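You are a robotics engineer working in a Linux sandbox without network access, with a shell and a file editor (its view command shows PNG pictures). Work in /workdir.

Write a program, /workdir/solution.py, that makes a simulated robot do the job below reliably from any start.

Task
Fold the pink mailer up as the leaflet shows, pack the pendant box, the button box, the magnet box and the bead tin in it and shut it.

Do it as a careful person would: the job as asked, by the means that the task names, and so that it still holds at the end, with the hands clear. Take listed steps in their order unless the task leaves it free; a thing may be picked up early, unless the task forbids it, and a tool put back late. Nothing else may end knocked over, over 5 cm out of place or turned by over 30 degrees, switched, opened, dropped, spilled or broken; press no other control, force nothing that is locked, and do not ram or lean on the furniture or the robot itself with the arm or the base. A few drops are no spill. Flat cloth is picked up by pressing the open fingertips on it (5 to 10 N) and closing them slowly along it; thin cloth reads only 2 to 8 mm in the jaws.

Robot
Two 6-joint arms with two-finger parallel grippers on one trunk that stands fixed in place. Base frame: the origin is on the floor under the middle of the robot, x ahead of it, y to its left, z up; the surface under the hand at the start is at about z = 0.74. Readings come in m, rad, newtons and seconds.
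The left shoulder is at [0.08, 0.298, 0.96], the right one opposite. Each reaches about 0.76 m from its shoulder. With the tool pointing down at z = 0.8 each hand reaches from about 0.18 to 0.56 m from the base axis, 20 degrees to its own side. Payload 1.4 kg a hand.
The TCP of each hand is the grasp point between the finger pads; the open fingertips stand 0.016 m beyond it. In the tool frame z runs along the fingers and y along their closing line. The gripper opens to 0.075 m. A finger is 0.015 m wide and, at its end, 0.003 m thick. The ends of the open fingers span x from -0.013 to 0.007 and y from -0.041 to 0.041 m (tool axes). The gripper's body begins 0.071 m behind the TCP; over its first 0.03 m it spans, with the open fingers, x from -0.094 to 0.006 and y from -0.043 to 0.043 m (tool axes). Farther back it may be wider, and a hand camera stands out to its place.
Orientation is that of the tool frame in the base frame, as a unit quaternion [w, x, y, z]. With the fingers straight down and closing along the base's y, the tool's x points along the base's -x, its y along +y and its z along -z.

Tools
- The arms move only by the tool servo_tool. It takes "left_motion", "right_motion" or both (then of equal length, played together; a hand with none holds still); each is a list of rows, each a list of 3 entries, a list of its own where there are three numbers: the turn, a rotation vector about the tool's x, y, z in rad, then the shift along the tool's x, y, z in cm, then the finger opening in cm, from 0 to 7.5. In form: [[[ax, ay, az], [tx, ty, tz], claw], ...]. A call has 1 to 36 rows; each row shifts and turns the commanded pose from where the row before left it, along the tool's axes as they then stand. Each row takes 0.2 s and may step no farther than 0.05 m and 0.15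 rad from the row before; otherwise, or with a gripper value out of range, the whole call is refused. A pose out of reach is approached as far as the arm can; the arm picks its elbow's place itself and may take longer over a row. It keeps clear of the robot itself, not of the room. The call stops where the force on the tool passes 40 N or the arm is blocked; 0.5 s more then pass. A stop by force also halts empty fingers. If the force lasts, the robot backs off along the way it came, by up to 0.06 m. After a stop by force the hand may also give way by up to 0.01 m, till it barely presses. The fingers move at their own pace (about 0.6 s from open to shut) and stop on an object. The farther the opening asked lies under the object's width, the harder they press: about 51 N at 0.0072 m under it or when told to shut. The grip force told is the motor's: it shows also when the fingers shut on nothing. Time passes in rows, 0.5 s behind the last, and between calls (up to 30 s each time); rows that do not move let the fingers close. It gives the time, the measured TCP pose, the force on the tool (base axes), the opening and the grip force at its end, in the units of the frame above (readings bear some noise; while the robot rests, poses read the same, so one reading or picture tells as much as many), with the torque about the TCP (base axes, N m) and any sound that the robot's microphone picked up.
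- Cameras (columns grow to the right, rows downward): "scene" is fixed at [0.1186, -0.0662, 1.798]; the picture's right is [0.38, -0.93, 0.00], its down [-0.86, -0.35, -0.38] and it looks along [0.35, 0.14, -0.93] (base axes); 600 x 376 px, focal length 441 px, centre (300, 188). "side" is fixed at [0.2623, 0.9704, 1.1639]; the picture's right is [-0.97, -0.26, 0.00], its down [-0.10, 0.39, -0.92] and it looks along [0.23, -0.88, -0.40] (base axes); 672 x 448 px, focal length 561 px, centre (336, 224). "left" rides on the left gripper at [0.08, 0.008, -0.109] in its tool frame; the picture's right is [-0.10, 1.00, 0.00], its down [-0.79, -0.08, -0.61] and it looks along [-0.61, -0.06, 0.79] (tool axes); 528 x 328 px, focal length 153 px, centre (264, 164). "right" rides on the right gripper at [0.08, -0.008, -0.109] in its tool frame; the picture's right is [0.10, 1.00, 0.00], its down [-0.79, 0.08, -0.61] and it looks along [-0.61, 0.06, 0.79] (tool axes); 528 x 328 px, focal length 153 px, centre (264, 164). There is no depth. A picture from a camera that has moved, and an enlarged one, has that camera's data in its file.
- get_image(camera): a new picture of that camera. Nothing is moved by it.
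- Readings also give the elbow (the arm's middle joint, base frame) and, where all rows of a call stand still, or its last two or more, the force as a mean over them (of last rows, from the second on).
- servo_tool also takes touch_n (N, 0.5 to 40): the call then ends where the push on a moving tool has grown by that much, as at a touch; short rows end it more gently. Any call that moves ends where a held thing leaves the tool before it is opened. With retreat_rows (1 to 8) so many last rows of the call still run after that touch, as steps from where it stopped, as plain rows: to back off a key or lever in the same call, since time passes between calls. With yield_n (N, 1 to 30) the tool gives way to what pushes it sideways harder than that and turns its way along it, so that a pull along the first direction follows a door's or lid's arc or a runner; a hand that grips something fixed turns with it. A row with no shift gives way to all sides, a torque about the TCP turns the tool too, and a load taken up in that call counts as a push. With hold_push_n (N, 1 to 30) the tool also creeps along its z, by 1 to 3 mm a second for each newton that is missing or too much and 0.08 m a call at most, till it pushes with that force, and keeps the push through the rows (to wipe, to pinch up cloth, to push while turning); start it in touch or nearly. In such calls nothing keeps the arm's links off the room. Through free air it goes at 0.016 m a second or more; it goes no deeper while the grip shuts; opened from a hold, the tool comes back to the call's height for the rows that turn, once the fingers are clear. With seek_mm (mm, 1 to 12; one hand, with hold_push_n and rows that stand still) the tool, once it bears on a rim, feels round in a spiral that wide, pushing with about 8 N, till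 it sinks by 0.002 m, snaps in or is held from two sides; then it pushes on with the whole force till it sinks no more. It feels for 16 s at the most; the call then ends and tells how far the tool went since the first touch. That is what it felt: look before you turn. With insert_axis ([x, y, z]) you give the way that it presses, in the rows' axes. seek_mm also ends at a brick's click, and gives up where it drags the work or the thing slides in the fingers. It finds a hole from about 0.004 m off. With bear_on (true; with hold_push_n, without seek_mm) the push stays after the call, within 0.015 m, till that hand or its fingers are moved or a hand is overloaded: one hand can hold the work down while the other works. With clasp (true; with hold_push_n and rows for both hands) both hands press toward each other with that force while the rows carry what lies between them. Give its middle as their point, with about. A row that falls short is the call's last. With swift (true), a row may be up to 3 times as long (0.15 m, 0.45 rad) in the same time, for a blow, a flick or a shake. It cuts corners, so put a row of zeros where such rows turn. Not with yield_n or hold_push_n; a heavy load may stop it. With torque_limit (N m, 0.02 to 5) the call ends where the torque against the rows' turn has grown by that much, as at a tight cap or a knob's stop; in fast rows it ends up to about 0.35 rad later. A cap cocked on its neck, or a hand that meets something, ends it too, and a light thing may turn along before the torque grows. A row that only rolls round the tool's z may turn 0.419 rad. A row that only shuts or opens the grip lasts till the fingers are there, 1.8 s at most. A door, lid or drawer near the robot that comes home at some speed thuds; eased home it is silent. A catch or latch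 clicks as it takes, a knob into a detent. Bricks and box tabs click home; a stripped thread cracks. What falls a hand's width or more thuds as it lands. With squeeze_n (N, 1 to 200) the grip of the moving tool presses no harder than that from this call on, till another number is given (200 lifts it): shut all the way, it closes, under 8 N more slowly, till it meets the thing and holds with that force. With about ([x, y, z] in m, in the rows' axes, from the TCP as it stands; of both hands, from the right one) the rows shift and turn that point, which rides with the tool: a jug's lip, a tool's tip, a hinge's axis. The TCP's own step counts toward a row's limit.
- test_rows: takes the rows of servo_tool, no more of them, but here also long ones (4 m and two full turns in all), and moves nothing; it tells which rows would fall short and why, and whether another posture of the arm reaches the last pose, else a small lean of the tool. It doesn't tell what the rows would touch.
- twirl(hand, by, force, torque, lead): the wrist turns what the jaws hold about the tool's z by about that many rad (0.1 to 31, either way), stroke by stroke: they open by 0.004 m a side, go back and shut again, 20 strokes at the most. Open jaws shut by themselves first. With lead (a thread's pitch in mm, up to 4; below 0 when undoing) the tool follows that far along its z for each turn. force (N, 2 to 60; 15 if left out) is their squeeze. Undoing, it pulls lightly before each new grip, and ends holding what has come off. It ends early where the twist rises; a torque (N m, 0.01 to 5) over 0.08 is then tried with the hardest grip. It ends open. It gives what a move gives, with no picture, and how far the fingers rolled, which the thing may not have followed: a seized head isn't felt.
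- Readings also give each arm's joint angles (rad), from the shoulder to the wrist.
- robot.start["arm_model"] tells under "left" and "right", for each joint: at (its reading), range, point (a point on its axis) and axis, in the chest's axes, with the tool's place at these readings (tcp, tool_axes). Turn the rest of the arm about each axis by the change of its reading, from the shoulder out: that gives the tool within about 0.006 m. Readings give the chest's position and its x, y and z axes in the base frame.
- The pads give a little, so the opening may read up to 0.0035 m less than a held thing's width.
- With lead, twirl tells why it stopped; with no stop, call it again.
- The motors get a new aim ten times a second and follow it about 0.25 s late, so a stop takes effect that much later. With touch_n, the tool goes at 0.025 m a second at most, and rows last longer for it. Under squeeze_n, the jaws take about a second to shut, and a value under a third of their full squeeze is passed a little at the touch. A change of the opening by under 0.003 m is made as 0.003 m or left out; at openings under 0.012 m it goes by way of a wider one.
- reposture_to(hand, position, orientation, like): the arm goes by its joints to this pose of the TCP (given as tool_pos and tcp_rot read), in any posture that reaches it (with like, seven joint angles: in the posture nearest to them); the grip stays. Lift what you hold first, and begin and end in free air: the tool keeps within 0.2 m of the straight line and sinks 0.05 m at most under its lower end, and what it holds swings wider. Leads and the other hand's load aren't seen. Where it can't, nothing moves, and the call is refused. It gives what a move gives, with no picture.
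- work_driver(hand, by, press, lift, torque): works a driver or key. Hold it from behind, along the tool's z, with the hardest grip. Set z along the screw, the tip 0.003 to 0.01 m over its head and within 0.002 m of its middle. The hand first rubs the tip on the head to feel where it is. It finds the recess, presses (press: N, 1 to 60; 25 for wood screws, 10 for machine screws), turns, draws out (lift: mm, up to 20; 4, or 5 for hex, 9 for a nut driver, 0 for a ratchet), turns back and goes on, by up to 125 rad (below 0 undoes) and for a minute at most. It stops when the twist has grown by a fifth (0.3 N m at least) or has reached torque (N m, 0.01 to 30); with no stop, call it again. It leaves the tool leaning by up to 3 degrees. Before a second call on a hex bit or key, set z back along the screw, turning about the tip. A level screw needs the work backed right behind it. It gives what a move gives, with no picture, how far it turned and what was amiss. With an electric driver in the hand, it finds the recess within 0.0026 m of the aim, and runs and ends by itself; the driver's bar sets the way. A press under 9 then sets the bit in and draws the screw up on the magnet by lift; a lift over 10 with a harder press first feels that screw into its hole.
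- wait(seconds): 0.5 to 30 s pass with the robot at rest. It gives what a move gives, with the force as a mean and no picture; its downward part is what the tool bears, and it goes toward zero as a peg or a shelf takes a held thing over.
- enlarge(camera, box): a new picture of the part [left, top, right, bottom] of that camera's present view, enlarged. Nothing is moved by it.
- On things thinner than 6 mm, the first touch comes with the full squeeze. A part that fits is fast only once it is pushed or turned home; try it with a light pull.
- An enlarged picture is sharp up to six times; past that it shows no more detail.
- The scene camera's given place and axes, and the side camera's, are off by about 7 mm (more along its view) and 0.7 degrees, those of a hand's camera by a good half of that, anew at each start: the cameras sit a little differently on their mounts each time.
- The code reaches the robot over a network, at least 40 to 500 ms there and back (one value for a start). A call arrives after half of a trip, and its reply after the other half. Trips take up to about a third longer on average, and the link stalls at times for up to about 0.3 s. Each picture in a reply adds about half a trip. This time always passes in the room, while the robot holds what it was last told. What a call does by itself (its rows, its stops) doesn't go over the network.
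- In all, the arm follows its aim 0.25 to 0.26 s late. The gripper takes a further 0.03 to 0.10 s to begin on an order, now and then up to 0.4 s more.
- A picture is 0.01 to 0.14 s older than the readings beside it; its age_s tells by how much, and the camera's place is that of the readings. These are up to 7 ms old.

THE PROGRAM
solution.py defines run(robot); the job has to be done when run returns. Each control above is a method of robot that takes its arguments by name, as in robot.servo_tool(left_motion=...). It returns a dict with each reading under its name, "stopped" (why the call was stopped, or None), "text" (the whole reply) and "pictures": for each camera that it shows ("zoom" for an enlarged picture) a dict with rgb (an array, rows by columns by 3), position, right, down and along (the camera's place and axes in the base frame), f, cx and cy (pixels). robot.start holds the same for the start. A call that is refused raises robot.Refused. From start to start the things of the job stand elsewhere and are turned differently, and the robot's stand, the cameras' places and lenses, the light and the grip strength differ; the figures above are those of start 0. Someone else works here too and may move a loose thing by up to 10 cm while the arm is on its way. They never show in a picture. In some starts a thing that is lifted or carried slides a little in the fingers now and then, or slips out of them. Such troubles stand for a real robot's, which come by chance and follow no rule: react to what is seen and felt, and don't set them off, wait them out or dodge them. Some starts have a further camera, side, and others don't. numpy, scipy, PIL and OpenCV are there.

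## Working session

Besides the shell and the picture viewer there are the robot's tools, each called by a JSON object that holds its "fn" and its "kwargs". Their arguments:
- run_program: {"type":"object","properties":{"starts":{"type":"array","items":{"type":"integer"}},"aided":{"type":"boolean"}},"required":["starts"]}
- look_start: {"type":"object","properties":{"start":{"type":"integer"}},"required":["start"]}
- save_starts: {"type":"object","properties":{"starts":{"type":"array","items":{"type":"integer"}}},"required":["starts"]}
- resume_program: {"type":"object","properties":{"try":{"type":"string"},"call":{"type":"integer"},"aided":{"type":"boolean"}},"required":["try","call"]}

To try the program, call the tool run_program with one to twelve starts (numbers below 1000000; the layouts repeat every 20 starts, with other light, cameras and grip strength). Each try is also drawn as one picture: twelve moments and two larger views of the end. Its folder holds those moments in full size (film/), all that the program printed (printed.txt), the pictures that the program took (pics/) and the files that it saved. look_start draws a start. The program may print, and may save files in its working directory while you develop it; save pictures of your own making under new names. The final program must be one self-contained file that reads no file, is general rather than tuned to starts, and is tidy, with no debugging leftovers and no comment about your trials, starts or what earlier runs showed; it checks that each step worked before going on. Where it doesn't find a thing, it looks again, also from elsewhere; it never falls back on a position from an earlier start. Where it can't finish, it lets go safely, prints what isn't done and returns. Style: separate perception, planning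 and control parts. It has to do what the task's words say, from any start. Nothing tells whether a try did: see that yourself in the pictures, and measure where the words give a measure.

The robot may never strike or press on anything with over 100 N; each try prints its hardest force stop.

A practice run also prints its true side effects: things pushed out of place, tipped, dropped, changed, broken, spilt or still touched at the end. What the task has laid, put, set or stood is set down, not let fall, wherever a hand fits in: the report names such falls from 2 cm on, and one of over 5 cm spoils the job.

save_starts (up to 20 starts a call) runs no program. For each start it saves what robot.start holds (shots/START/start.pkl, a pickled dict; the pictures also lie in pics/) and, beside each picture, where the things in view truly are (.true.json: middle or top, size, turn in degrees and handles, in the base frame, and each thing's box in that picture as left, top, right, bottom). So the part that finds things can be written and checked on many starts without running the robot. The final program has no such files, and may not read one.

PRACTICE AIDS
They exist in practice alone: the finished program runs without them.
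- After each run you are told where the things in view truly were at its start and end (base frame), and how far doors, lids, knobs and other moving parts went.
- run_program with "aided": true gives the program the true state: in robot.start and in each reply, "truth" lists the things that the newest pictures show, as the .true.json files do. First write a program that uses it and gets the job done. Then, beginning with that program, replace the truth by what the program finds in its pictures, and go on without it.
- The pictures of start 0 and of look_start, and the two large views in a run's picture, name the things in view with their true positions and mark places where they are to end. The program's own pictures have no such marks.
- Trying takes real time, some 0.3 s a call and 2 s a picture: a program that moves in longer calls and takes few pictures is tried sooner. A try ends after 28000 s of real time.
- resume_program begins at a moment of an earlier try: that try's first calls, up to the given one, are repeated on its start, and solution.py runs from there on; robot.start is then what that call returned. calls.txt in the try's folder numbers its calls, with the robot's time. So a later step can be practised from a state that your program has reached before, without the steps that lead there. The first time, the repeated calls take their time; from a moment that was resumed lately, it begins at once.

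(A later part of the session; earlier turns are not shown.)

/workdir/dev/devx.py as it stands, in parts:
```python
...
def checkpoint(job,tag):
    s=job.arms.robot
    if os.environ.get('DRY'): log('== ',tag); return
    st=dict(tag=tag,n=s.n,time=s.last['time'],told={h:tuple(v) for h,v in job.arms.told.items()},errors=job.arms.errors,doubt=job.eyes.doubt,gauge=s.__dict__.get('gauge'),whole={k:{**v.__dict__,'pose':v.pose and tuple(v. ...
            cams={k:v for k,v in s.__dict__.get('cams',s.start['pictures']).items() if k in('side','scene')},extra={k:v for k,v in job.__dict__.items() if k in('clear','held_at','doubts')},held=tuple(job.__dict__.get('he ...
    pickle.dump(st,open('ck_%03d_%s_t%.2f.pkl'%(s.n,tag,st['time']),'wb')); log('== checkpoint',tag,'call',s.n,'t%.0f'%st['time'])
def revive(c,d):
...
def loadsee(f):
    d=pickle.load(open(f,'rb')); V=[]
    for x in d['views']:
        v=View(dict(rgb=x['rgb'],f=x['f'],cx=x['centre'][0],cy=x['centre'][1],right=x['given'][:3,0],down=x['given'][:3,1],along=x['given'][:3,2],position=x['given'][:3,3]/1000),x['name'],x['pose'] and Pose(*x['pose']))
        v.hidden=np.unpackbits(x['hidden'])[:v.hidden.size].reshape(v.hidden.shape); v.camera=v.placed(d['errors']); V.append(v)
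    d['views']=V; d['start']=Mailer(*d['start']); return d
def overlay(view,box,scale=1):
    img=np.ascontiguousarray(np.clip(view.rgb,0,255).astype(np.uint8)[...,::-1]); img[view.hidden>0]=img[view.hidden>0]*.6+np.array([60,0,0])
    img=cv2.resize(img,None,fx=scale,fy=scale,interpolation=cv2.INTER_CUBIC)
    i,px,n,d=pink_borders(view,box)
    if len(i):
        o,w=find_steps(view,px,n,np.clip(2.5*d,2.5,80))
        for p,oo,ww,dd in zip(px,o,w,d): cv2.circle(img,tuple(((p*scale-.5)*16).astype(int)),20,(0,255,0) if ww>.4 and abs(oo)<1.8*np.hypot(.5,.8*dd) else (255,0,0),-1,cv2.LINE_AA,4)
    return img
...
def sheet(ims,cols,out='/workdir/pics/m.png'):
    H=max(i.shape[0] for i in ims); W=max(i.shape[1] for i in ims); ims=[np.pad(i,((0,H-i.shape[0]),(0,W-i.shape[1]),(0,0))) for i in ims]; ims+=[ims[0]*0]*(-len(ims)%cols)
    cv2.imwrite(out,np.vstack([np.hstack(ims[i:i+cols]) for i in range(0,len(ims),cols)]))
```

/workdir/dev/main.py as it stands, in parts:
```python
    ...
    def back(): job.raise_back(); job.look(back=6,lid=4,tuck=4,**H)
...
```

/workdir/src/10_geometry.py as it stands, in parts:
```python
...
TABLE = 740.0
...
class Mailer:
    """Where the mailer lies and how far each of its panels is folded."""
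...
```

```bash
cd /workdir && for s in 2 3 6; do echo "### $s"; sed -n '/checkpoint crease/,$p' runs/059_start$s/log.txt | sed 's/hand out of reach, approached as far as the arm can/OOR/; s/== checkpoint/==/' | cut -c1-190; done
```

```text
### 2
== crease call 109 t104
111 t109 pin |r 21,22,2 lag 9,2,-17 F 5,0,26 | 
113 t113 table 1.5 |l -253,21,2 lag 0,4,-5 F -1,2,21 w50 | 
114 t115 edge |l -248,21,2 lag 31,6,4 F -12,1,20 w51 | 
115 t117 lift 30 |l -227,21,36 lag 40,13,7 F -13,-2,5 w52 | LI=13 LT=11
116 t118 lift 42 |l -222,22,48 lag 30,8,7 F -8,0,4 w51 | LI=21 LT=14
117 t119 lift 52 |l -218,21,53 lag 24,4,8 F -7,3,3 w51 | LI=26
118 t120 lift 62 |l -216,21,54 lag 28,3,9 F -11,4,7 w51 | LI=30 LT=10
120 t124 creased |l -208,20,58 lag 48,3,10 F -20,2,20 w52 | LI=49 LT=-0
   see 126 (342,-9,-87.2) sc 0.59 miss [-1.5 -0.8] -0.2 LI=19/23
== back call 126 t129
   [127] stopped in row 16 (left hand): the force on the tool passed its limit at 40 N (the readings are from after the stop); the commanded pose is now the measured one
FAILURE Failure('a move was stopped: stopped in row 16 (left hand): the force on the tool passed its limit at 40 N (the readings are from after the stop); the commanded pose is now the measu
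### 3
== crease call 79 t77
81 t82 pin |r 22,26,2 lag 8,-1,-17 F 4,1,28 | 
83 t86 table 1.6 |l -251,23,2 lag -1,1,-5 F -1,0,11 w50 | 
84 t88 edge |l -236,24,2 lag 20,4,2 F -9,-1,6 w50 | 
85 t90 lift 30 |l -226,23,40 lag 40,11,3 F -12,0,3 w51 | LI=16 LT=13
86 t91 lift 42 |l -219,24,53 lag 27,6,2 F -6,3,4 w50 | LI=27
87 t92 lift 52 |l -215,23,57 lag 22,2,4 F -7,-2,6 w50 | LI=32
88 t93 lift 62 |l -213,23,58 lag 25,1,5 F -10,2,9 w50 | LI=38 LT=8
90 t97 creased |l -200,22,64 lag 41,2,3 F -19,4,27 w51 | LI=59 LT=-1
   see 96 (339,-7,-87.3) sc 0.70 miss [-0.   0.5] 0.0 LI=29/30
== back call 96 t102
98 t109 gripped |l -208,24,28 lag -2,0,-1 F 0,1,0 w2 | LI=29
100 t114 astride |l -184,22,156 lag 2,2,1 F -2,0,-1 w2 |r 90,93,30 lag -3,-5,0 F 1,-1,0 w50 |box 5,-2,62 +0 t18 | LI=26 RO=4 LO=3 RT=2
103 t119 ear held |l -208,23,31 lag -2,1,-4 F 3,0,1 w2 |r 91,93,19 lag 4,-5,-2 F -2,1,0 w3 |box 1,-2,4 +0 t1 | RBE=41 LT=0 RO=-1
105 t126 back creased |l -208,21,30 lag -1,3,-3 F 2,-2,0 w2 |r 89,58,45 lag 6,-5,-5 F 0,1,2 w3 |box 0,-5,2 -1 t0 | LI=28 BW=60 LO=1
109 t131 carried |l -209,23,30 lag -1,1,-3 F 0,-2,1 w2 | RBE=22
   see 115 (354,-0,-91.4) sc 0.23 miss [-1.2 -3.9] 1.1 BW=26/26 LI=28/29 RBE=26/22
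== back2 call 115 t137
117 t142 pin |l -147,-1,2 lag -23,5,-20 F -1,-1,24 |box -1,-9,2 +1 t0 | BW=24
119 t152 back 132 |r -10,16,53 lag 4,-13,-2 F 1,-1,3 |box -1,-9,4 +1 t2 | LT=2 BW=124 LID=2 RBE=10
120 t154 back |r -17,10,31 lag 18,-26,-15 F 2,7,11 |box 0,-10,1 +1 t0 | BW=140 LBE=-6 RBE=-5
123 t160 dwelt |r -13,-8,28 lag 23,-26,-14 F -4,6,8 |l -145,-3,2 lag -25,7,-21 F 1,0,22 |box 0,-27,1 -4 t0 | BW=145 LBE=-18 RBE=-19
   see 129 (326,0,-95.7) sc 0.62 miss [-1.   0.6] 0.4 BW=84/82 LID=-3/1 LBE=-15/-4 LI=26/28 RBE=-10/-2
== front call 129 t168
131 t174 gripped |l -210,25,27 lag 0,-1,-2 F 0,0,0 w2 | LT=-0 LBE=-4 RBE=-2
132 t176 carried |l -211,22,28 lag 0,2,-3 F -2,2,0 w2 |box -1,-5,1 -0 t0 | BW=80 RT=0
134 t181 astride |l -186,25,154 lag 2,-1,2 F -1,1,0 w2 |r 90,-94,27 lag -3,-4,3 F 2,-2,0 w50 |box 6,-1,61 -0 t18 | LI=25 RO=3 RT=3 RI=3
137 t186 ear held |l -210,23,30 lag -1,1,-5 F 1,0,2 w2 |r 91,-93,18 lag 4,-5,-2 F -1,0,1 w3 |box 0,-3,3 -0 t1 | RFE=43 RO=-1 RT=1 RI=1
139 t194 front creased |l -209,25,31 lag -2,-1,-6 F 2,0,0 w2 |r 94,-54,49 lag 1,-2,0 F -2,-2,0 w3 |box 1,2,3 +1 t1 | FW=62 LO=2
   see 148 (443,-2,-90.2) sc 0.75 miss [-0.5  0.7] -0.1 FW=32/32 BW=82/80 LID=-3/1 LBE=-15/-4 LI=23/26 RFE=22/23 RBE=-10/-2
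== rcrease call 148 t204
150 t209 pin |l -20,-22,-2 lag -21,-27,-22 F -6,0,28 | FW=32 LO=0 RFE=23
152 t213 table 1.0 |r 251,-19,1 lag 1,-11,-5 F 0,-1,14 w50 | 
153 t215 edge |r 244,-19,1 lag -28,-7,4 F 10,0,14 w51 | 
154 t217 lift 30 |r 225,-18,39 lag -39,-3,5 F 12,3,5 w52 | RI=16 RT=13
155 t218 lift 42 |r 207,-21,49 lag -16,-3,4 F 4,2,2 w51 | RI=38
156 t219 lift 52 |r 199,-21,54 lag -6,-4,4 F 1,1,1 w50 | RI=45
157 t220 lift 62 |r 192,-22,56 lag -6,-2,4 F 3,-1,1 w50 | RI=49 RO=2
159 t224 creased |r 162,-21,61 lag -5,-2,2 F 1,-1,0 w50 | RI=77
   see 165 (443,-2,-90.1) sc 0.76 miss [-0.8  1.1] -0.2 FW=32/32 BW=82/79 LID=-3/1 LBE=-15/-4 RBE=-10/-2 RI=39/40
== front2 call 165 t229
167 t235 pin |l -146,-2,2 lag -23,4,-25 F -1,2,23 | RI=40
169 t240 front 70 |r -48,-66,53 lag 0,4,8 F 1,-3,-2 |box -1,1,3 -0 t1 | FW=71
170 t241 front 132 |r -45,-11,49 lag 1,4,4 F 3,-7,3 |box -1,1,4 +1 t2 | LT=2 FW=133 LFE=-2 RFE=6
171 t242 front |r -42,5,39 lag 3,-3,-9 F 1,-11,19 |box 0,14,1 +5 t0 | FW=142 LFE=-7 RFE=-6
174 t248 dwelt |r -44,7,36 lag 0,-10,-9 F 1,-4,10 |l -145,0,2 lag -25,2,-25 F -1,1,23 |box 0,15,1 +5 t0 | FW=146 LFE=-22 RFE=-23
   see 180 (457,-2,-85.7) sc 0.70 miss [ 0.1 -0. ] 0.4 FW=86/85 BW=81/79 LID=-2/1 LBE=-15/-4 LI=24/26 RBE=-4/-2
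== lears call 180 t254
182 t259 gripped |r 63,-48,44 lag -1,-5,0 F 0,1,0 w2 |box 0,4,2 +0 t0 | RFE=-2 FW=88 RT=1 BW=78
184 t265 pushed to 105 |l -74,16,23 lag 2,2,1 F -1,2,-2 |box -1,-5,2 +0 t0 | LBE=101 LFE=-8
186 t269 dwelt |l -76,18,22 lag 1,3,0 F -1,-1,0 |r 63,-55,44 lag -1,-3,1 F 0,-1,1 w2 |box -1,-4,2 +0 t0 | 
189 t277 pushed to 156 |l -46,38,24 lag 0,3,-1 F -2,-2,2 | LBE=151 BW=68
191 t283 dwelt |l -50,34,17 lag 0,4,0 F -1,0,1 |r 62,-53,44 lag 0,-4,1 F 0,1,-1 w2 | LBE=146
194 t289 pushed to 148 |l -54,-33,24 lag 4,-4,-2 F -1,2,1 |box 3,3,2 -1 t0 | LFE=158 LBE=84
196 t295 dwelt |l -51,-31,21 lag 2,-4,-2 F -1,-1,1 |r 63,-51,44 lag -1,-6,1 F 2,0,0 w2 |box 3,2,2 -1 t0 | LFE=156
   see 201 (462,-4,-86.1) sc 0.75 miss [-0.3  0. ] -0.1 BW=71/68 LID=-2/1 LFE=90/90 LBE=86/84 RFE=-5/-2
203 t304 gripped |l -79,36,61 lag 0,1,-2 F -1,1,2 w2 | LBE=89 LFE=90
204 t305 upright |l -80,17,52 lag 0,0,-1 F 0,1,1 w2 |r 61,-52,44 lag 0,-5,0 F 0,0,0 w2 | BW=89
   see 210 (461,-3,-85.9) sc 0.75 miss [-0.4  0.5] -0.4 BW=85/82 LBE=90/84 RFE=-5/-2
== lside call 210 t310
213 t317 gripped |l -210,-13,24 lag -1,1,-2 F 0,-1,0 w2 |box -1,-2,2 +1 t0 | LT=-1 BW=81
215 t324 outer creased |l -95,-12,135 lag 9,2,-3 F -3,0,1 w2 |r 61,-54,44 lag -3,-4,2 F 2,-1,1 w2 |box 0,-1,2 -0 t1 | LT=1 LO=73 LBE=85
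218 t329 let go |l -171,-26,188 lag 0,0,0 F 0,1,-1 w36 | LI=29
220 t332 scoop |l -125,-12,41 lag 1,1,-2 F -1,-2,-1 w62 |r 61,-53,44 lag -3,-4,2 F 1,0,0 w2 | LT=4 LO=80 LI=35
221 t335 scooped |l -81,4,62 lag 8,1,3 F -3,-2,0 w68 |r 59,-51,45 lag -10,-4,4 F 4,-3,0 w2 |box -1,3,2 -1 t0 | LI=74 LT=13 LO=90 LBE=90 BW=78
   [222] stopped in row 6 (left hand): the held thing left the tool; the commanded pose is now the measured one
   [224] stopped in row 3 (left hand): the held thing left the tool; the commanded pose is now the measured one
225 t341 rolled |l -74,16,27 lag -3,-1,-2 F 0,-2,2 w15 |r 62,-53,45 lag -3,-6,1 F 1,-1,-1 w2 |box 2,2,2 -1 t0 | LI=122 LT=52 FW=86
== llock call 225 t341
228 t344 closed |l -78,16,21 lag -4,-3,-3 F 2,-1,10 w9 |r 62,-54,45 lag -2,-5,0 F -2,2,-2 w2 | LI=120 LT=60
229 t345 press 2 |l -79,16,19 lag -5,-5,-11 F -1,-5,22 w9 |box 2,2,2 -0 t0 | LI=117 LT=63
230 t346 press 8 |l -80,15,16 lag -8,-11,-15 F -3,-10,28 w9 |box 2,2,2 -0 t0 | LI=115 LT=65
231 t347 press 14 |l -80,14,13 lag -12,-16,-17 F -2,-5,28 w9 |box 2,2,2 -0 t0 | 
232 t348 press 19 |l -82,11,11 lag -14,-19,-20 F -2,-2,30 w9 |box 2,2,2 -0 t0 | 
233 t349 press 23 |l -83,11,10 lag -16,-23,-23 F 1,-3,34 w9 |box 2,2,2 -0 t0 | LI=113 LT=67
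235 t352 eased |l -76,15,23 lag -3,-2,-1 F 3,1,0 w16 |box 0,-1,2 -0 t1 | LI=109 LT=65
238 t355 closed |l -79,14,21 lag -4,-1,-3 F -1,-3,4 w9 |r 62,-55,45 lag -2,-4,1 F 0,1,-1 w2 | LI=115
239 t356 press 2 |l -80,15,18 lag -5,-4,-11 F -3,-9,22 w9 | 
240 t357 press 8 |l -80,14,17 lag -9,-10,-15 F -2,-6,28 w9 | 
241 t358 press 14 |l -81,12,14 lag -11,-14,-18 F -2,-3,28 w9 | 
242 t359 press 19 |l -83,10,11 lag -13,-17,-19 F 1,-1,31 w9 | LI=114
243 t360 press 23 |l -83,10,10 lag -16,-21,-22 F 1,0,34 w9 | LT=67
245 t362 eased |l -76,14,22 lag -3,-1,0 F 2,0,0 w16 |box 0,-3,2 -0 t1 | LI=108
248 t370 closed |l -81,14,20 lag -4,-1,-2 F -1,0,5 w12 |r 61,-55,45 lag -2,-3,1 F -1,1,-2 w2 |box 0,-2,2 -0 t0 | LI=114
249 t371 press 2 |l -79,15,18 lag -8,-4,-10 F -5,-7,22 w9 | LI=111 LT=69
250 t372 press 8 |l -80,14,17 lag -11,-9,-15 F -2,-4,29 w9 | 
251 t373 press 14 |l -81,12,13 lag -13,-13,-17 F -3,-3,28 w9 |box 2,-1,2 -0 t0 | 
252 t374 press 19 |l -83,10,10 lag -15,-17,-18 F -2,-3,30 w9 |box 2,-1,2 -0 t0 | 
253 t375 press 23 |l -83,10,10 lag -17,-21,-21 F -1,-1,35 w9 |box 2,-1,2 -0 t0 | 
255 t378 eased |l -76,15,21 lag -4,-2,1 F 1,1,0 w17 |box 0,-3,2 -0 t1 | LI=102 LT=72
FAILURE Failure('the tab of the left wall did not click home') [('stages', 1837), ('f', 1889), ('lock_side', 1632)]
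### 6
== crease call 104 t150
106 t158 pin |r 21,23,1 lag 11,2,-15 F 6,-1,30 | 
108 t163 table 1.2 |l -251,23,1 lag 0,2,-4 F -1,0,16 w50 | 
109 t165 edge |l -236,23,2 lag 20,3,2 F -8,-1,6 w50 | 
110 t168 lift 30 |l -227,23,38 lag 39,10,4 F -11,0,2 w51 | LI=15 LT=13
111 t169 lift 42 |l -217,23,51 lag 24,6,4 F -7,2,4 w50 | LI=28
112 t170 lift 52 |l -212,23,56 lag 18,2,4 F -6,2,5 w50 | LI=35
113 t172 lift 62 |l -193,24,58 lag 6,0,2 F -2,-1,1 w50 | LI=48
115 t177 creased |l -164,23,59 lag 6,0,3 F -1,0,1 w50 | LI=65 LO=10
   see 121 (318,-1,-90.4) sc 0.83 miss [0.2 0. ] 0.0 LI=33/34
== back call 121 t184
123 t193 gripped |l -206,25,31 lag -2,-1,-1 F 0,2,0 w2 | LI=34 LT=-0 LO=-0
125 t200 astride |l -181,25,157 lag 2,-1,3 F 0,0,-1 w2 |r 88,92,27 lag -1,-4,3 F 0,3,-2 w50 |box 3,-1,60 +0 t18 | LI=31 RO=4 LO=3 RT=2
128 t206 ear held |l -205,25,33 lag -3,-1,-3 F 3,1,0 w2 |r 89,90,20 lag 6,-2,-3 F -2,-2,1 w3 |box 2,0,6 +0 t2 | RBE=41 RO=-1
130 t214 back creased |l -206,23,33 lag -2,1,-2 F 2,-1,0 w2 |r 88,56,46 lag 7,-2,-6 F 0,0,3 w3 |box 1,-4,1 -1 t0 | BW=62 LO=1
134 t222 carried |l -207,24,32 lag 0,0,-1 F -2,1,0 w2 |box -2,-2,1 -0 t0 | LI=33 RBE=22
   see 140 (343,2,-90.2) sc 0.74 miss [ 0.1 -0.2] -0.2 BW=26/27 LI=31/33 RBE=20/22
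== back2 call 140 t229
142 t237 pin |l -148,-1,2 lag -22,5,-19 F -2,0,27 | BW=27
144 t248 back 132 |r -11,10,55 lag 5,-7,-4 F 0,0,3 |box 0,0,4 -0 t2 | LT=2 BW=132 LBE=-2 LID=2 RBE=7
145 t250 back |r -10,-3,38 lag 11,-13,-22 F 10,10,22 | BW=143 LBE=-10 RBE=-10
148 t258 dwelt |r -11,-14,23 lag 14,-5,-20 F 4,5,14 |l -148,-2,2 lag -22,6,-19 F -5,1,28 |box -1,-5,1 -2 t0 | BW=161 LID=-6 LBE=-72 RBE=-72
   see 154 (338,2,-92.1) sc 0.79 miss [0.6 0.2] -0.3 BW=95/95 LBE=-15/-36 LI=32/33 RBE=-10/-36
== front call 154 t268
156 t277 gripped |l -207,24,32 lag -1,0,-2 F -1,1,1 w2 | LT=-0 LBE=-36 RBE=-36
157 t279 carried |l -208,22,32 lag 0,2,-2 F 0,-4,2 w2 |box -1,-5,2 -1 t0 | BW=94 RT=0
159 t286 astride |l -182,25,157 lag 2,-1,2 F -1,4,0 w2 |r 89,-96,26 lag -2,-2,4 F 2,-1,1 w50 |box 5,-3,58 -1 t19 | LI=30 RO=5 RT=3 RI=2
162 t292 ear held |l -208,23,32 lag 0,1,-2 F -4,1,4 w2 |r 90,-95,21 lag 4,-3,-4 F 2,-3,6 w3 |box -2,-3,1 -0 t0 | RFE=44 LI=33 RO=0 RT=1
164 t301 front creased |l -207,23,33 lag -1,1,-3 F 0,0,3 w2 |r 94,-55,50 lag 1,-2,-1 F 0,-2,0 w3 |box 1,1,4 +1 t2 | FW=61
   see 173 (443,-0,-90.0) sc 0.74 miss [ 0.9 -0.5] -0.4 FW=32/32 BW=93/94 LBE=-15/-36 LI=30/33 RFE=24/23 RBE=-10/-36
== rcrease call 173 t314
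   [174] the left forearm leant on something, up to 6 N
175 t323 pin |l -20,-20,-3 lag -20,-29,-20 F -5,-1,27 |box 8,6,1 -4 t0 | FW=32 BW=88 LID=1 RFE=23
177 t328 table 1.5 |r 249,-20,2 lag 3,-10,-6 F 1,0,11 w50 |box 8,6,1 -4 t0 | RI=1
178 t330 edge |r 242,-20,2 lag -27,-5,3 F 10,0,8 w51 |box 8,6,1 -4 t0 | 
179 t332 lift 30 |r 193,-25,36 lag -9,4,4 F 5,-1,-1 w50 |box 7,9,1 -2 t0 | BW=82
180 t334 lift 42 |r 188,-22,52 lag 3,-2,0 F -1,2,0 w50 |box 7,9,1 -2 t0 | 
181 t335 lift 52 |r 191,-23,58 lag 2,-2,0 F 1,-1,-1 w50 |box 7,9,1 -2 t0 | RW=4
182 t337 lift 62 |r 186,-21,60 lag 0,-3,0 F 1,0,0 w50 |box 7,9,1 -2 t0 | 
184 t342 creased |r 156,-20,63 lag 1,-2,0 F 0,-1,0 w50 |box 7,9,1 -2 t0 | 
   see 190 (452,-6,-92.1) sc 0.64 miss [0.6 0.9] -0.2 FW=33/32 BW=93/81 LBE=-15/-36 RBE=-10/-36 RW=0/4
== front2 call 190 t349
192 t357 pin |l -147,-3,1 lag -23,5,-26 F 0,1,25 | 
194 t363 front 70 |r -48,-68,53 lag 0,6,8 F -1,-3,-1 | FW=72
195 t366 front 132 |r -46,-15,50 lag 3,8,3 F 1,-5,4 |box 1,1,3 -0 t1 | LT=2 FW=134 LFE=-2 RFE=6
196 t367 front |r -43,2,40 lag 5,1,-10 F -1,-12,17 |box 1,14,1 +4 t0 | FW=142 LFE=-8 RFE=-6
198 t374 dwelt |r -45,6,35 lag 5,-2,-9 F 0,-7,12 |l -145,0,1 lag -25,2,-26 F -1,1,25 |box 1,15,1 +4 t0 | FW=150 LFE=-31 RFE=-31
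   see 204 (467,-8,-87.8) sc 0.62 miss [ 0.5 -0.4] -0.6 FW=86/88 BW=92/81 LBE=-15/-36 LI=31/33 RBE=-10/-36 RW=0/4
== lears call 204 t382
206 t390 gripped |r 61,-51,46 lag 1,-2,-1 F 0,1,2 w2 |box 0,4,2 +0 t0 | RFE=-8 FW=88
208 t397 pushed to 105 |l -60,14,36 lag -12,1,-18 F -3,-4,9 |box 0,-5,2 +1 t0 | LFE=-13 LT=-0 LBE=4 LI=26
211 t403 dwelt |l -78,17,11 lag 0,2,2 F 0,0,-1 |r 61,-51,46 lag 1,-4,-1 F 1,-1,-1 w2 |box 2,4,2 -1 t0 | RFE=-6 BW=85
214 t413 pushed to 156 |l -45,40,20 lag -1,0,0 F -1,-2,1 |box 1,3,1 +0 t0 | 
217 t421 dwelt |l -50,33,14 lag 0,1,3 F -1,1,0 |r 61,-52,46 lag 1,-4,-1 F 0,0,2 w2 |box 1,3,1 +0 t0 | 
220 t429 pushed to 148 |l -52,-33,20 lag 2,-4,1 F 0,4,0 |box 3,6,2 -1 t0 | LFE=165
222 t435 dwelt |l -52,-31,21 lag 1,-3,1 F -1,-1,0 |r 62,-51,46 lag 0,-4,-1 F 2,0,1 w2 |box 3,5,1 -1 t0 | LFE=159
   see 227 (475,-6,-87.9) sc 0.41 miss [ 3.  -0.9] -0.5 BW=75/84 LFE=97/92 LBE=89/4 LI=31/27 RBE=-10/-36 RW=0/4
229 t448 gripped |l -80,32,57 lag 0,1,2 F 0,0,1 |box 3,-1,2 -1 t1 | LFE=92 BW=74 LID=-2
232 t453 upright |l -79,17,51 lag -1,1,2 F 0,-1,1 |r 62,-56,46 lag 1,-4,-1 F 1,0,1 w2 |box 3,-1,2 -1 t0 | BW=78
   see 238 (474,-6,-87.9) sc 0.53 miss [ 3.5 -0.5] -0.5 BW=78/78 LID=2/-2 LFE=97/92 LBE=90/4 LI=31/27 RBE=-10/-35 RW=0/4
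== lside call 238 t459
241 t470 gripped |l -208,-13,28 lag -1,1,0 F 0,1,1 w2 |box 0,2,2 -1 t0 | LI=30 RBE=-33
243 t478 outer creased |l -133,-12,136 lag 47,2,-4 F -12,0,-2 w2 |r 64,-51,52 lag -7,-4,-6 F 10,0,17 w2 |box -6,6,31 -1 t16 | RFE=-12 LT=61 LO=4 RO=11 LBE=7 RT=3
246 t483 let go |l -184,-28,179 lag 0,1,3 F 0,-1,-1 w36 |box -5,5,21 +0 t11 | RFE=-13 RO=9 RBE=-31 BW=81 LT=32
248 t488 scoop |l -126,-11,36 lag 1,0,2 F -2,1,0 w62 |r 63,-50,49 lag -6,-5,-3 F 1,0,9 w2 |box -5,6,20 +0 t10 | LI=66 LT=79 LBE=4 RT=1
249 t491 scooped |l -117,8,50 lag 42,-4,18 F -22,1,2 w67 |r 71,-48,48 lag -22,-6,1 F 13,2,10 w2 |box 11,13,20 -4 t10 | LI=128 LO=27 LT=29 LFE=96 FW=93 LBE=34 RBE=-18
251 t495 rolled |l -76,13,26 lag 1,1,-1 F -2,0,4 w16 |r 61,-53,45 lag -11,-6,0 F 0,0,2 w2 |box 1,5,5 -3 t2 | LO=82 LI=100 RFE=-6 LFE=152 LT=76 LBE=82 FW=86 RO=2 BW=35
== llock call 251 t495
254 t499 closed |l -77,14,20 lag -5,-1,-2 F 2,1,4 w10 |r 60,-53,45 lag -10,-7,1 F 0,-1,1 w2 |box 3,5,2 -2 t0 | LO=88 LI=106 LFE=141 LT=74 LBE=87 RO=1
   [255] heard: click
255 t501 press 2 |l -78,14,17 lag -5,-3,-10 F 0,-5,16 w10 |box 3,5,1 -2 t0 | LI=98 LFE=143 LT=82
257 t508 pressed home |l -82,10,7 lag -15,-23,-21 F 0,-5,29 w10 |box 3,5,1 -2 t0 | LI=86 LT=94
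259 t512 eased |l -78,14,20 lag -2,-1,2 F 0,1,0 w16 |box 0,3,2 -2 t1 | LO=85 LBE=85
261 t516 gripped |l -81,13,38 lag 1,-1,0 F -2,-1,0 w9 |box -4,-2,2 -1 t0 | LO=90 LFE=138 LBE=90
   see 267 (481,-9,-88.4) sc 0.53 miss [ 0.8 -1.6] 0.0 FW=86/87 BW=82/35 LFE=97/137 LT=90/94 LI=90/87 RBE=-10/-18 RW=0/4
== rears call 267 t522
   [268] right OOR: row 12 (row 12: the arm can't take that pose from this posture; short by 0.026 m and 0.017 rad)
FAILURE Failure("a move was stopped: OOR: row 12 (row 12: the arm can't take that pose from this posture; short by 0.026 m and 0.017 rad)") [('rears', 1886), ('start_back_ear', 1513), ('go',
```

```bash
cd /workdir; for s in 16 10 11; do echo "### $s"; sed -n '/checkpoint crease/,$p' runs/059_start$s/log.txt | grep -E "see|creased|dwelt|FAIL|\[|edge|table|lift 52| back \|| pin |stowed|item|==" | sed 's/hand out of reach, approached as far as the arm can/OOR/; s/== checkpoint/==/' | grep -v "^==" | cut -c1-170; done
```

```text
### 16
90 t121 pin |r 22,21,1 lag 9,3,-17 F 4,0,28 | 
92 t125 table 0.9 |l -252,23,1 lag 0,2,-4 F 0,2,14 w50 | 
93 t127 edge |l -236,23,1 lag 20,2,2 F -7,2,10 w51 | 
96 t132 lift 52 |l -216,24,54 lag 22,1,6 F -8,2,6 w51 | LI=30
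99 t138 creased |l -204,23,60 lag 44,1,7 F -20,2,24 w52 | LI=54 LT=-1
   see 105 (330,1,-90.2) sc 0.65 miss [-0.   0.8] -0.0 LI=24/27
114 t170 back creased |l -211,24,27 lag 0,0,-2 F 2,-1,1 w2 |r 91,55,45 lag 4,-1,-5 F -2,2,-2 w3 |box 2,-3,6 -1 t2 | LI=25 BW=60 LO=0
   see 124 (344,2,-90.3) sc 0.64 miss [0.6 0.6] 0.0 BW=30/27 LI=21/25 RBE=19/22
126 t189 pin |l -147,1,1 lag -23,3,-19 F 0,1,24 | LT=1 BW=27
129 t201 back |r -10,-8,41 lag 11,-8,-25 F 9,9,20 |box 0,-3,1 -2 t0 | BW=144 LBE=-12 RBE=-11
132 t208 dwelt |r -11,-15,23 lag 13,1,-24 F 4,3,14 |l -146,0,1 lag -23,4,-19 F -1,1,24 |box 0,-3,1 -2 t0 | BW=161 LID=-9 LBE=-73 RBE=-73
   see 138 (339,2,-91.9) sc 0.69 miss [0.4 0.3] -0.3 BW=96/95 LBE=-15/-37 LI=21/25 RBE=-10/-37
148 t246 front creased |l -213,25,26 lag 1,-1,-2 F 1,-1,1 w2 |r 94,-56,51 lag 1,-1,-1 F -1,-2,3 |box -1,0,2 -0 t1 | LI=24 RBE=-37 FW=65
   see 157 (442,1,-90.2) sc 0.74 miss [0.9 0.2] -0.0 FW=35/35 BW=94/94 LBE=-15/-37 LI=18/24 RFE=24/24 RBE=-10/-37
159 t264 pin |l -17,-20,-3 lag -23,-29,-21 F -6,0,27 |box 10,5,1 -4 t0 | FW=34 BW=89 LID=1 RFE=24
161 t269 table 1.2 |r 250,-24,1 lag 3,-6,-5 F 2,0,16 w50 |box 10,5,1 -4 t0 | 
162 t271 edge |r 245,-23,1 lag -29,-2,4 F 11,-2,7 w51 |box 10,5,1 -4 t0 | 
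165 t276 lift 52 |r 196,-22,58 lag -4,-3,0 F 1,2,1 w50 |box 10,5,1 -4 t0 | RI=55 RT=11
168 t281 creased |r 161,-21,63 lag -4,-1,0 F 2,-1,0 w50 |box 10,5,1 -4 t0 | RI=79 RT=13 RO=9
   see 174 (447,-8,-94.0) sc 0.73 miss [0.9 0.7] -0.3 FW=35/34 BW=90/89 LBE=-15/-37 LI=18/24 RBE=-10/-37 RI=44/42
176 t295 pin |l -147,1,0 lag -22,2,-25 F -1,0,24 | LT=1 RI=42
183 t310 dwelt |r -43,5,34 lag 1,5,-7 F 1,-7,9 |l -146,2,0 lag -23,1,-24 F -1,1,25 |box 1,7,1 +2 t0 | FW=149 LFE=-28 RFE=-28
   see 189 (454,-9,-92.0) sc 0.72 miss [ 1.1 -0. ] -0.2 FW=86/87 BW=90/89 LBE=-15/-37 LI=21/24 RBE=-10/-37
195 t334 dwelt |l -76,16,16 lag 1,-1,2 F 1,0,0 |r 61,-53,47 lag 1,1,-2 F 0,-1,1 w2 | 
200 t350 dwelt |l -50,32,13 lag 0,-1,1 F 0,1,-1 |r 61,-53,47 lag 1,1,-2 F 0,0,2 w2 | 
204 t362 dwelt |l -53,-31,20 lag 3,-6,1 F -1,2,1 |r 61,-50,47 lag 1,-2,-2 F 1,0,1 w2 |box 3,4,2 -1 t0 | LFE=159
   see 209 (455,-11,-92.8) sc 0.44 miss [0.2 0.4] -0.4 BW=78/87 LFE=92/92 LBE=86/-37 RBE=-10/-37
   see 219 (456,-10,-92.4) sc 0.61 miss [ 1.1 -0.9] -0.8 BW=79/78 LBE=90/-37 RBE=-10/-37
   [221] stopped in row 17 (left hand): the force on the tool passed its limit at 40 N (the readings are from after the stop); the commanded pose is now the measured one
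FAILURE Failure('a move was stopped: stopped in row 17 (left hand): the force on the tool passed its limit at 40 N (the readings are from after the stop); the commanded p
### 10
104 t119 pin |r 22,24,0 lag 8,0,-18 F 5,2,27 | 
106 t124 table 1.4 |l -253,22,1 lag 1,2,-5 F 0,-1,11 w50 | 
107 t125 edge |l -237,22,2 lag 21,4,2 F -9,0,9 w51 | 
110 t129 lift 52 |l -210,22,56 lag 17,2,3 F -3,1,-1 w51 | LI=34
113 t134 creased |l -165,23,62 lag 8,-1,2 F -2,1,0 w50 | LI=58 LO=12
   see 119 (374,-1,-88.4) sc 0.56 miss [ 0.6 -0. ] 0.1 LI=31/29
128 t164 back creased |l -207,23,30 lag -2,1,-4 F 1,-1,2 w2 |r 91,50,40 lag 3,3,0 F -2,2,0 w3 |box 3,-8,9 -2 t2 | LI=31 BW=62 LO=-1
   see 138 (344,-2,-90.8) sc 0.47 miss [0.6 1.4] 0.5 BW=26/27 LI=30/29 RBE=16/21
140 t180 pin |l -148,-2,2 lag -22,5,-20 F -2,1,25 | BW=27
143 t192 back |r -11,-9,41 lag 12,-7,-25 F 13,9,22 | BW=146 LBE=-16 RBE=-16
146 t198 dwelt |r -12,-18,25 lag 16,10,-28 F 2,1,13 |l -148,-3,2 lag -22,6,-20 F -4,1,26 |box 1,-4,1 -1 t0 | BW=161 LID=-10 LBE=-72 RBE=-72
   see 152 (340,-2,-92.8) sc 0.43 miss [0.8 0.7] 0.6 BW=95/94 LBE=-15/-36 LI=31/29 RBE=-10/-36
162 t232 front creased |l -210,24,30 lag 1,0,-4 F -3,-1,3 w2 |r 93,-51,53 lag 2,-5,-4 F 4,1,7 w2 |box -2,3,4 +1 t2 | LI=33 RO=2 LO=-5 FW=66
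   see 171 (447,0,-89.4) sc 0.78 miss [ 0.1 -0.7] 0.1 FW=35/35 BW=93/93 LBE=-15/-36 LI=29/30 RFE=21/22 RBE=-10/-36
173 t248 pin |l -22,-20,-3 lag -19,-29,-21 F -6,0,28 |box 2,-1,1 -1 t0 | FW=35 BW=88 LO=0 LID=0 RFE=22 RO=0
175 t252 table 0.5 |r 250,-23,0 lag 2,-7,-5 F 1,2,7 w50 |box 2,-1,1 -1 t0 | 
176 t254 edge |r 237,-24,0 lag -22,-2,4 F 8,-2,8 w50 |box 2,-1,1 -1 t0 | 
179 t258 lift 52 |r 197,-25,56 lag -5,0,1 F 2,1,1 w50 |box 2,-1,1 -1 t0 | RI=40 RO=6
182 t263 creased |r 161,-24,60 lag -4,2,2 F 2,-1,0 w50 |box 2,-1,1 +0 t0 | RI=73 RO=9
   see 188 (448,-2,-89.8) sc 0.77 miss [ 0.5 -1.1] 0.5 FW=35/35 BW=88/88 LBE=-15/-36 RBE=-10/-36 RI=38/38
190 t275 pin |l -148,-2,1 lag -22,4,-24 F -2,0,27 | LI=29 RI=38
196 t288 dwelt |r -44,5,34 lag 5,0,-8 F 0,-6,10 |l -147,-2,1 lag -23,3,-25 F -2,2,25 |box 1,2,1 +1 t0 | FW=149 LFE=-28 RFE=-28
   see 202 (450,-2,-89.2) sc 0.74 miss [ 0.2 -0.7] -0.1 FW=85/86 BW=89/88 LBE=-15/-36 LI=30/29 RBE=-10/-36
209 t309 dwelt |l -77,17,15 lag 2,1,-1 F 0,0,0 |r 58,-53,47 lag 4,-1,-2 F 1,-1,0 w2 | 
214 t324 dwelt |l -50,33,15 lag -1,2,-2 F 0,1,0 |r 58,-53,47 lag 4,-1,-2 F 1,0,2 w2 | 
219 t336 dwelt |l -52,-30,21 lag 2,-4,-1 F -1,0,0 |r 59,-51,47 lag 3,-3,-2 F 1,-1,1 w2 |box 2,3,2 -1 t0 | LFE=158
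   see 224 (455,-3,-89.9) sc 0.46 miss [ 0.4 -1.2] -0.4 BW=80/86 LFE=93/91 LBE=89/-36 RBE=-10/-36
   see 234 (455,-3,-89.8) sc 0.64 miss [ 0. -1.] 0.5 BW=81/80 LBE=90/-36 RBE=-10/-36
239 t367 outer creased |l -94,-12,135 lag 7,2,-2 F -2,-2,0 w2 |r 58,-52,47 lag 0,0,-1 F 1,1,2 w2 |box 0,0,2 -0 t1 | LI=26 LT=1 LO=73
   [247] stopped in row 3 (left hand): the held thing left the tool; the commanded pose is now the measured one
   [253] heard: click
   see 265 (460,-4,-90.1) sc 0.70 miss [-0.1 -1.6] -0.1 FW=87/88 BW=78/76 LFE=93/90 LBE=90/-42 RBE=-10/-36
270 t415 dwelt |r 77,18,22 lag -3,6,8 F 0,-2,-2 |l -80,16,42 lag 1,-4,-4 F -1,0,2 w9 |box -3,6,8 +1 t2 | RBE=68 LBE=-36
275 t429 dwelt |r 50,34,17 lag 1,3,-1 F 0,0,0 |l -79,15,42 lag -1,-3,-4 F -1,0,2 w9 |box -2,3,5 +1 t2 | 
280 t442 dwelt |r 52,-30,21 lag -1,-3,1 F 1,0,1 |l -82,13,40 lag 3,-1,-2 F -1,0,2 w9 |box -7,2,3 +1 t1 | RFE=157
   see 285 (464,0,-90.1) sc 0.65 miss [-0.7 -2.3] -0.1 FW=88/90 BW=67/64 LFE=93/90 LBE=90/-26 RFE=91/90 RBE=89/29
290 t460 outer creased |r 95,-15,132 lag -9,5,0 F 3,0,0 w2 |l -80,14,39 lag 5,-1,0 F -2,-1,0 w9 |box -4,1,3 -1 t1 | RI=31 RO=68
   [298] stopped in row 2 (right hand): the held thing left the tool; the commanded pose is now the measured one
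   [300] stopped in row 1 (right hand): the held thing left the tool; the commanded pose is now the measured one
   [307] heard: click
   see 317 (466,1,-90.6) sc 0.66 miss [ 1.8 -1.6] 0.3 FW=88/90 BW=66/64 LFE=93/89 LBE=90/-24
   see 327 (419,2,-89.7) sc 0.68 miss [-0.7 -2.4] 0.4 BW=66/64 LFE=93/90 LBE=90/-25
   item 330 scene pen (441,377,-35) 1.00 0.78 0.42 0.48 miss [-1.3  2.3] -1
   item 333 left pen (441,379,-36) 0.97 miss [-1.3  0.3] 0
342 t530 stowed |l -3,-1,10 lag 0,0,0 F 0,0,0 w58 |box 1,-1,3 -1 t1 | 
   item 346 scene pen (414,8,2) 0.98 miss [-1.4  0.2] -1
   item 349 scene but (410,473,70) 0.80 1.00 0.37 0.44 miss [-1.7  3.4] 1
   item 352 left but (408,478,70) 0.93 miss [ 0.3 -1.6] 1
362 t559 stowed |l 0,1,25 lag 0,0,0 F -1,-1,1 w56 |box 1,0,2 -1 t1 | 
   item 366 scene but (415,7,0) 1.00 miss [-0.9 -0.3] -0
   item 369 scene mag (398,-391,86) 0.12 0.28 1.00 0.55 miss [-0.2 -2.8] 0
   item 372 right mag (399,-394,86) 1.00 miss [-1.2 -0.3] 0
382 t584 stowed |r 2,5,37 lag -2,-3,1 F 0,0,0 w62 |box 1,1,2 -1 t1 | 
   item 386 scene mag (420,-2,0) 1.00 miss [0.1 0.6] 1
   item 389 scene bea (501,-379,0) 0.35 0.37 0.48 1.00 miss [-0.4 -3.1]
   item 392 right bea (505,-381,0) 1.00 miss [-4.4 -1.6]
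401 t609 stowed |r -3,5,53 lag 0,-3,-1 F 1,-1,0 w60 |box 1,1,2 -2 t0 | 
   item 405 scene bea (421,1,0) 1.00 miss [ 0.1 -0.4]
411 t634 dwelt |r 33,105,123 lag -4,-5,2 F 0,2,0 w16 |box -2,2,3 +0 t1 | 
   [413] right OOR: row 3 (row 3: the arm can't take that pose from this posture; short by 0.01 m and 0.017 rad)
FAILURE Failure("a move was stopped: OOR: row 3 (row 3: the arm can't take that pose from this posture; short by 0.01 m and 0.017 rad)") [('lwing', 1897), ('grip', 1178),
### 11
107 t129 pin |r 23,23,1 lag 9,2,-15 F 6,1,28 | 
109 t133 table 0.9 |l -251,20,1 lag -1,4,-4 F -1,3,19 w49 | 
110 t135 edge |l -247,21,1 lag 30,6,4 F -12,1,14 w51 | 
113 t139 lift 52 |l -215,21,53 lag 20,4,7 F -6,2,6 w50 | LI=33
116 t144 creased |l -164,22,59 lag 6,1,4 F -2,-1,1 w50 | LI=63 LT=14 LO=11
   see 122 (305,1,-89.4) sc 0.83 miss [0.2 0. ] -0.0 LI=30/32
131 t176 back creased |l -203,24,30 lag -6,0,-2 F 2,-2,1 w2 |r 92,54,44 lag 3,-1,-4 F -1,1,1 w3 |box 5,-4,5 -2 t2 | LI=31 BW=61 LO=-1
   see 141 (341,-0,-90.4) sc 0.75 miss [0.3 0.4] -0.0 BW=31/27 LI=27/31 RBE=20/22
143 t194 pin |l -145,-3,1 lag -25,7,-19 F -4,0,30 | BW=27
146 t206 back |r -11,-11,44 lag 12,-5,-28 F 10,8,21 | BW=145 LBE=-13 RBE=-13
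149 t213 dwelt |r -10,-18,25 lag 13,9,-29 F 4,3,14 |l -145,-3,1 lag -25,7,-19 F -4,0,27 | BW=162 LID=-9 LBE=-74 RBE=-74
   see 155 (341,-1,-90.4) sc 0.81 miss [-0.3  0.6] -0.0 BW=97/96 LBE=-15/-38 LI=29/31 RBE=-10/-38
165 t249 front creased |l -208,23,27 lag -1,1,0 F 0,0,2 w2 |r 94,-56,51 lag 1,-1,-2 F 0,-2,1 w3 |box -1,2,2 +1 t0 | FW=62 RBE=-38
   see 174 (444,1,-89.9) sc 0.75 miss [0.6 1.2] -0.5 FW=33/33 BW=95/95 LBE=-15/-38 LI=26/29 RFE=23/22 RBE=-10/-38
176 t265 pin |l -17,-23,-4 lag -24,-26,-20 F -6,0,29 |box 3,3,1 -1 t0 | FW=33 BW=87 RFE=22 LID=0
178 t270 table 1.0 |r 251,-24,1 lag 1,-6,-5 F 1,0,10 w50 |box 4,3,1 -1 t0 | 
179 t272 edge |r 237,-24,1 lag -22,-2,3 F 8,-2,7 w50 |box 4,3,1 -0 t0 | 
182 t276 lift 52 |r 207,-24,56 lag -15,-1,3 F 5,1,4 w50 |box 4,3,1 -1 t0 | RI=41
185 t281 creased |r 163,-23,62 lag -6,1,1 F 1,0,0 w50 |box 4,3,1 -0 t0 | RI=74 RO=6
   see 191 (446,-2,-91.0) sc 0.64 miss [0.8 1.2] 0.6 FW=32/33 BW=95/87 LBE=-15/-38 LI=26/29 RBE=-10/-38 RI=37/39
193 t294 pin |l -146,-4,0 lag -24,7,-24 F -2,1,25 |box 1,1,1 +1 t0 | LT=1 RI=39
200 t309 dwelt |r -44,6,34 lag 1,2,-7 F 1,-7,10 |l -145,-3,0 lag -25,5,-24 F -3,2,25 |box 1,8,1 +3 t0 | FW=149 LFE=-28 RFE=-29
   see 206 (454,-2,-88.5) sc 0.60 miss [ 1.3 -0. ] 0.1 FW=86/87 BW=96/87 LBE=-15/-38 LI=27/29 RBE=-10/-38
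213 t332 dwelt |l -76,15,11 lag 0,0,1 F 0,0,1 |r 61,-53,45 lag 1,-2,-1 F 0,0,1 w2 | 
219 t348 dwelt |l -50,31,12 lag -1,0,3 F 0,1,-1 |r 65,-53,46 lag -3,-2,-1 F 1,-1,4 w2 |box 5,3,3 -1 t1 | 
225 t361 dwelt |l -51,-30,22 lag 1,-2,2 F 0,-1,0 |r 67,-49,45 lag -5,-6,-1 F 2,0,4 w2 |box 8,7,2 -1 t1 | LFE=156
   see 230 (461,-3,-89.0) sc 0.43 miss [ 3. -1.] 0.6 BW=80/85 LFE=96/90 LBE=89/-38 RBE=-10/-38
   see 240 (461,-4,-88.8) sc 0.55 miss [ 1. -1.] 0.4 BW=81/80 LFE=96/90 LBE=90/-38 RBE=-10/-38
245 t394 outer creased |l -100,-13,135 lag 14,3,-3 F -4,0,3 w2 |r 63,-53,46 lag -6,1,0 F 1,-2,2 w2 |box 2,1,4 -1 t2 | LI=32 LO=66
   [254] stopped in row 1 (left hand): the held thing left the tool; the commanded pose is now the measured one
   [259] heard: click
   see 271 (469,-5,-89.8) sc 0.53 miss [ 0.7 -0.7] -0.6 FW=86/88 BW=77/76 LFE=96/89 LBE=90/-42 RBE=-10/-37
275 t445 dwelt |r 76,20,23 lag -8,-6,-2 F 0,0,1 |l -80,10,39 lag 0,-1,-1 F 1,0,1 w9 | 
281 t460 dwelt |r 48,35,17 lag -8,-6,-1 F 0,1,2 |l -81,10,39 lag 1,-1,-1 F 0,-1,0 w9 |box 0,0,3 +0 t1 | RO=0
286 t473 dwelt |r 52,-30,20 lag -9,-11,2 F 1,2,0 |l -85,10,38 lag 6,-1,0 F -1,0,1 w9 |box -7,3,2 +1 t1 | RFE=155
   see 291 (472,2,-88.8) sc 0.59 miss [ 0.8 -1. ] 0.4 FW=87/89 BW=77/76 LFE=96/90 LBE=90/-43 RFE=91/90 RBE=90/-30
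296 t493 outer creased |r 102,-9,135 lag -15,-1,-3 F 3,-1,2 w2 |l -78,13,38 lag 5,-1,1 F -1,1,1 w9 |box 0,4,2 -1 t1 | RI=37
   [311] heard: click
   see 321 (474,-0,-89.3) sc 0.66 miss [ 2.3 -1. ] -0.1 FW=87/89 BW=77/76 LFE=96/89 LBE=90/-42 RBE=90/-41
   see 330 (420,2,-90.1) sc 0.70 miss [ 1.4 -0.7] -0.3 BW=78/76 LFE=96/90 LBE=90/-42 RBE=90/-41
   item 333 scene pen (425,420,-8) 1.00 0.79 0.51 0.45 miss [2.1 1.6] -1
   item 336 left pen (423,422,-8) 0.93 miss [4.1 0.1] -1
347 t566 stowed |l -4,-2,10 lag 0,2,0 F 1,1,0 w58 |box 2,0,2 -0 t1 | 
   item 351 scene pen (415,7,0) 0.99 miss [ 0.8 -0.3] -1
   item 354 scene but (522,379,6) 0.83 1.00 0.44 0.39 miss [2.  0.3] -1
   item 357 left but (522,380,5) 0.97 miss [ 1.5 -1.2] 1
   [363] stopped in row 14 (left hand): the held thing left the tool; the commanded pose is now the measured one
363 t590 stowed |l -104,-23,109 lag 0,0,0 F 0,1,-1 |box 2,0,2 -0 t1 | 
   item 367 scene but (413,6,-2) 0.75 miss [-18.1 150.8] 1
   item 370 scene but (393,157,0) 0.69 1.00 0.47 0.35 miss [1.3 0.3] -0
   item 373 left but (393,153,0) 0.90 miss [1.3 3.8] -0
382 t618 stowed |l 1,2,25 lag 0,0,0 F 0,1,0 w70 |box 2,0,2 -0 t1 | 
   item 386 scene but (415,3,-92) 1.00 miss [ 0.8 -0.3] 1
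   item 389 scene mag (445,-382,16) 0.18 0.39 1.00 0.50 miss [-0.4 -1.7] -1
   item 392 right mag (443,-382,16) 1.00 miss [ 2.1 -1.2] -1
403 t647 stowed |r 1,10,40 lag 0,-8,-1 F 2,-2,0 w62 |box 2,0,2 -0 t1 | 
   item 407 scene mag (424,4,-94) 1.00 miss [1.8 0.1] -1
   item 410 scene bea (544,-402,0) 0.30 0.37 0.38 1.00 miss [-1.9 -1.2]
   item 413 right bea (542,-403,0) 1.00 miss [ 0.6 -0.2]
424 t677 stowed |r -1,10,57 lag 0,-9,-2 F 1,-2,0 w60 |box 2,0,2 -0 t1 | 
   item 428 scene bea (420,-1,0) 1.00 miss [ 1.3 -0.4]
434 t704 dwelt |r 30,77,134 lag -2,-3,-2 F 1,0,0 w18 |box -1,1,2 -0 t1 | 
443 t726 dwelt |l -29,77,133 lag 0,-3,-1 F -1,-2,1 w17 |box 0,-1,2 -1 t1 | 
   see 448 (420,3,-91.5) sc 0.69 miss [ 1.6 -0.8] 0.1 BW=78/76 TK=4/2 LFE=96/90 LBE=90/-39 LW=96/95 RBE=90/-41 RW=95/95
   see 460 (419,3,-92.5) sc 0.65 miss [ 1.3 -1.2] 0.1 BW=78/77 TK=54/54 LFE=96/90 LBE=90/-41 RBE=90/-41
   see 479 (418,3,-92.6) sc 0.70 miss [ 0.8 -0.8] 0.3 FW=88/90 BW=81/77 LID=95/92 LFE=96/89 LBE=90/-44 RBE=90/-41
```

```bash
cd /workdir
cat > dev/vs.py <<'E'
import sys; sys.path.insert(0,'/workdir'); from solution import *
def true_box(d):
    t=d['truth']; return Mailer((t[0][0],t[0][1],TABLE),t[1],d['folds'])
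if __name__=='__main__':
    ims=[]
    for f in sys.argv[1:]:
        d=loadsee(f); b=true_box(d)
        ims+=[overlay(v,b) for v in d['views']]
    sheet(ims,3)
E
python3 dev/vs.py runs/059_start3/see_115.pkl runs/059_start10/see_152.pkl runs/059_start10/see_224.pkl
```

```text
(no output)
```

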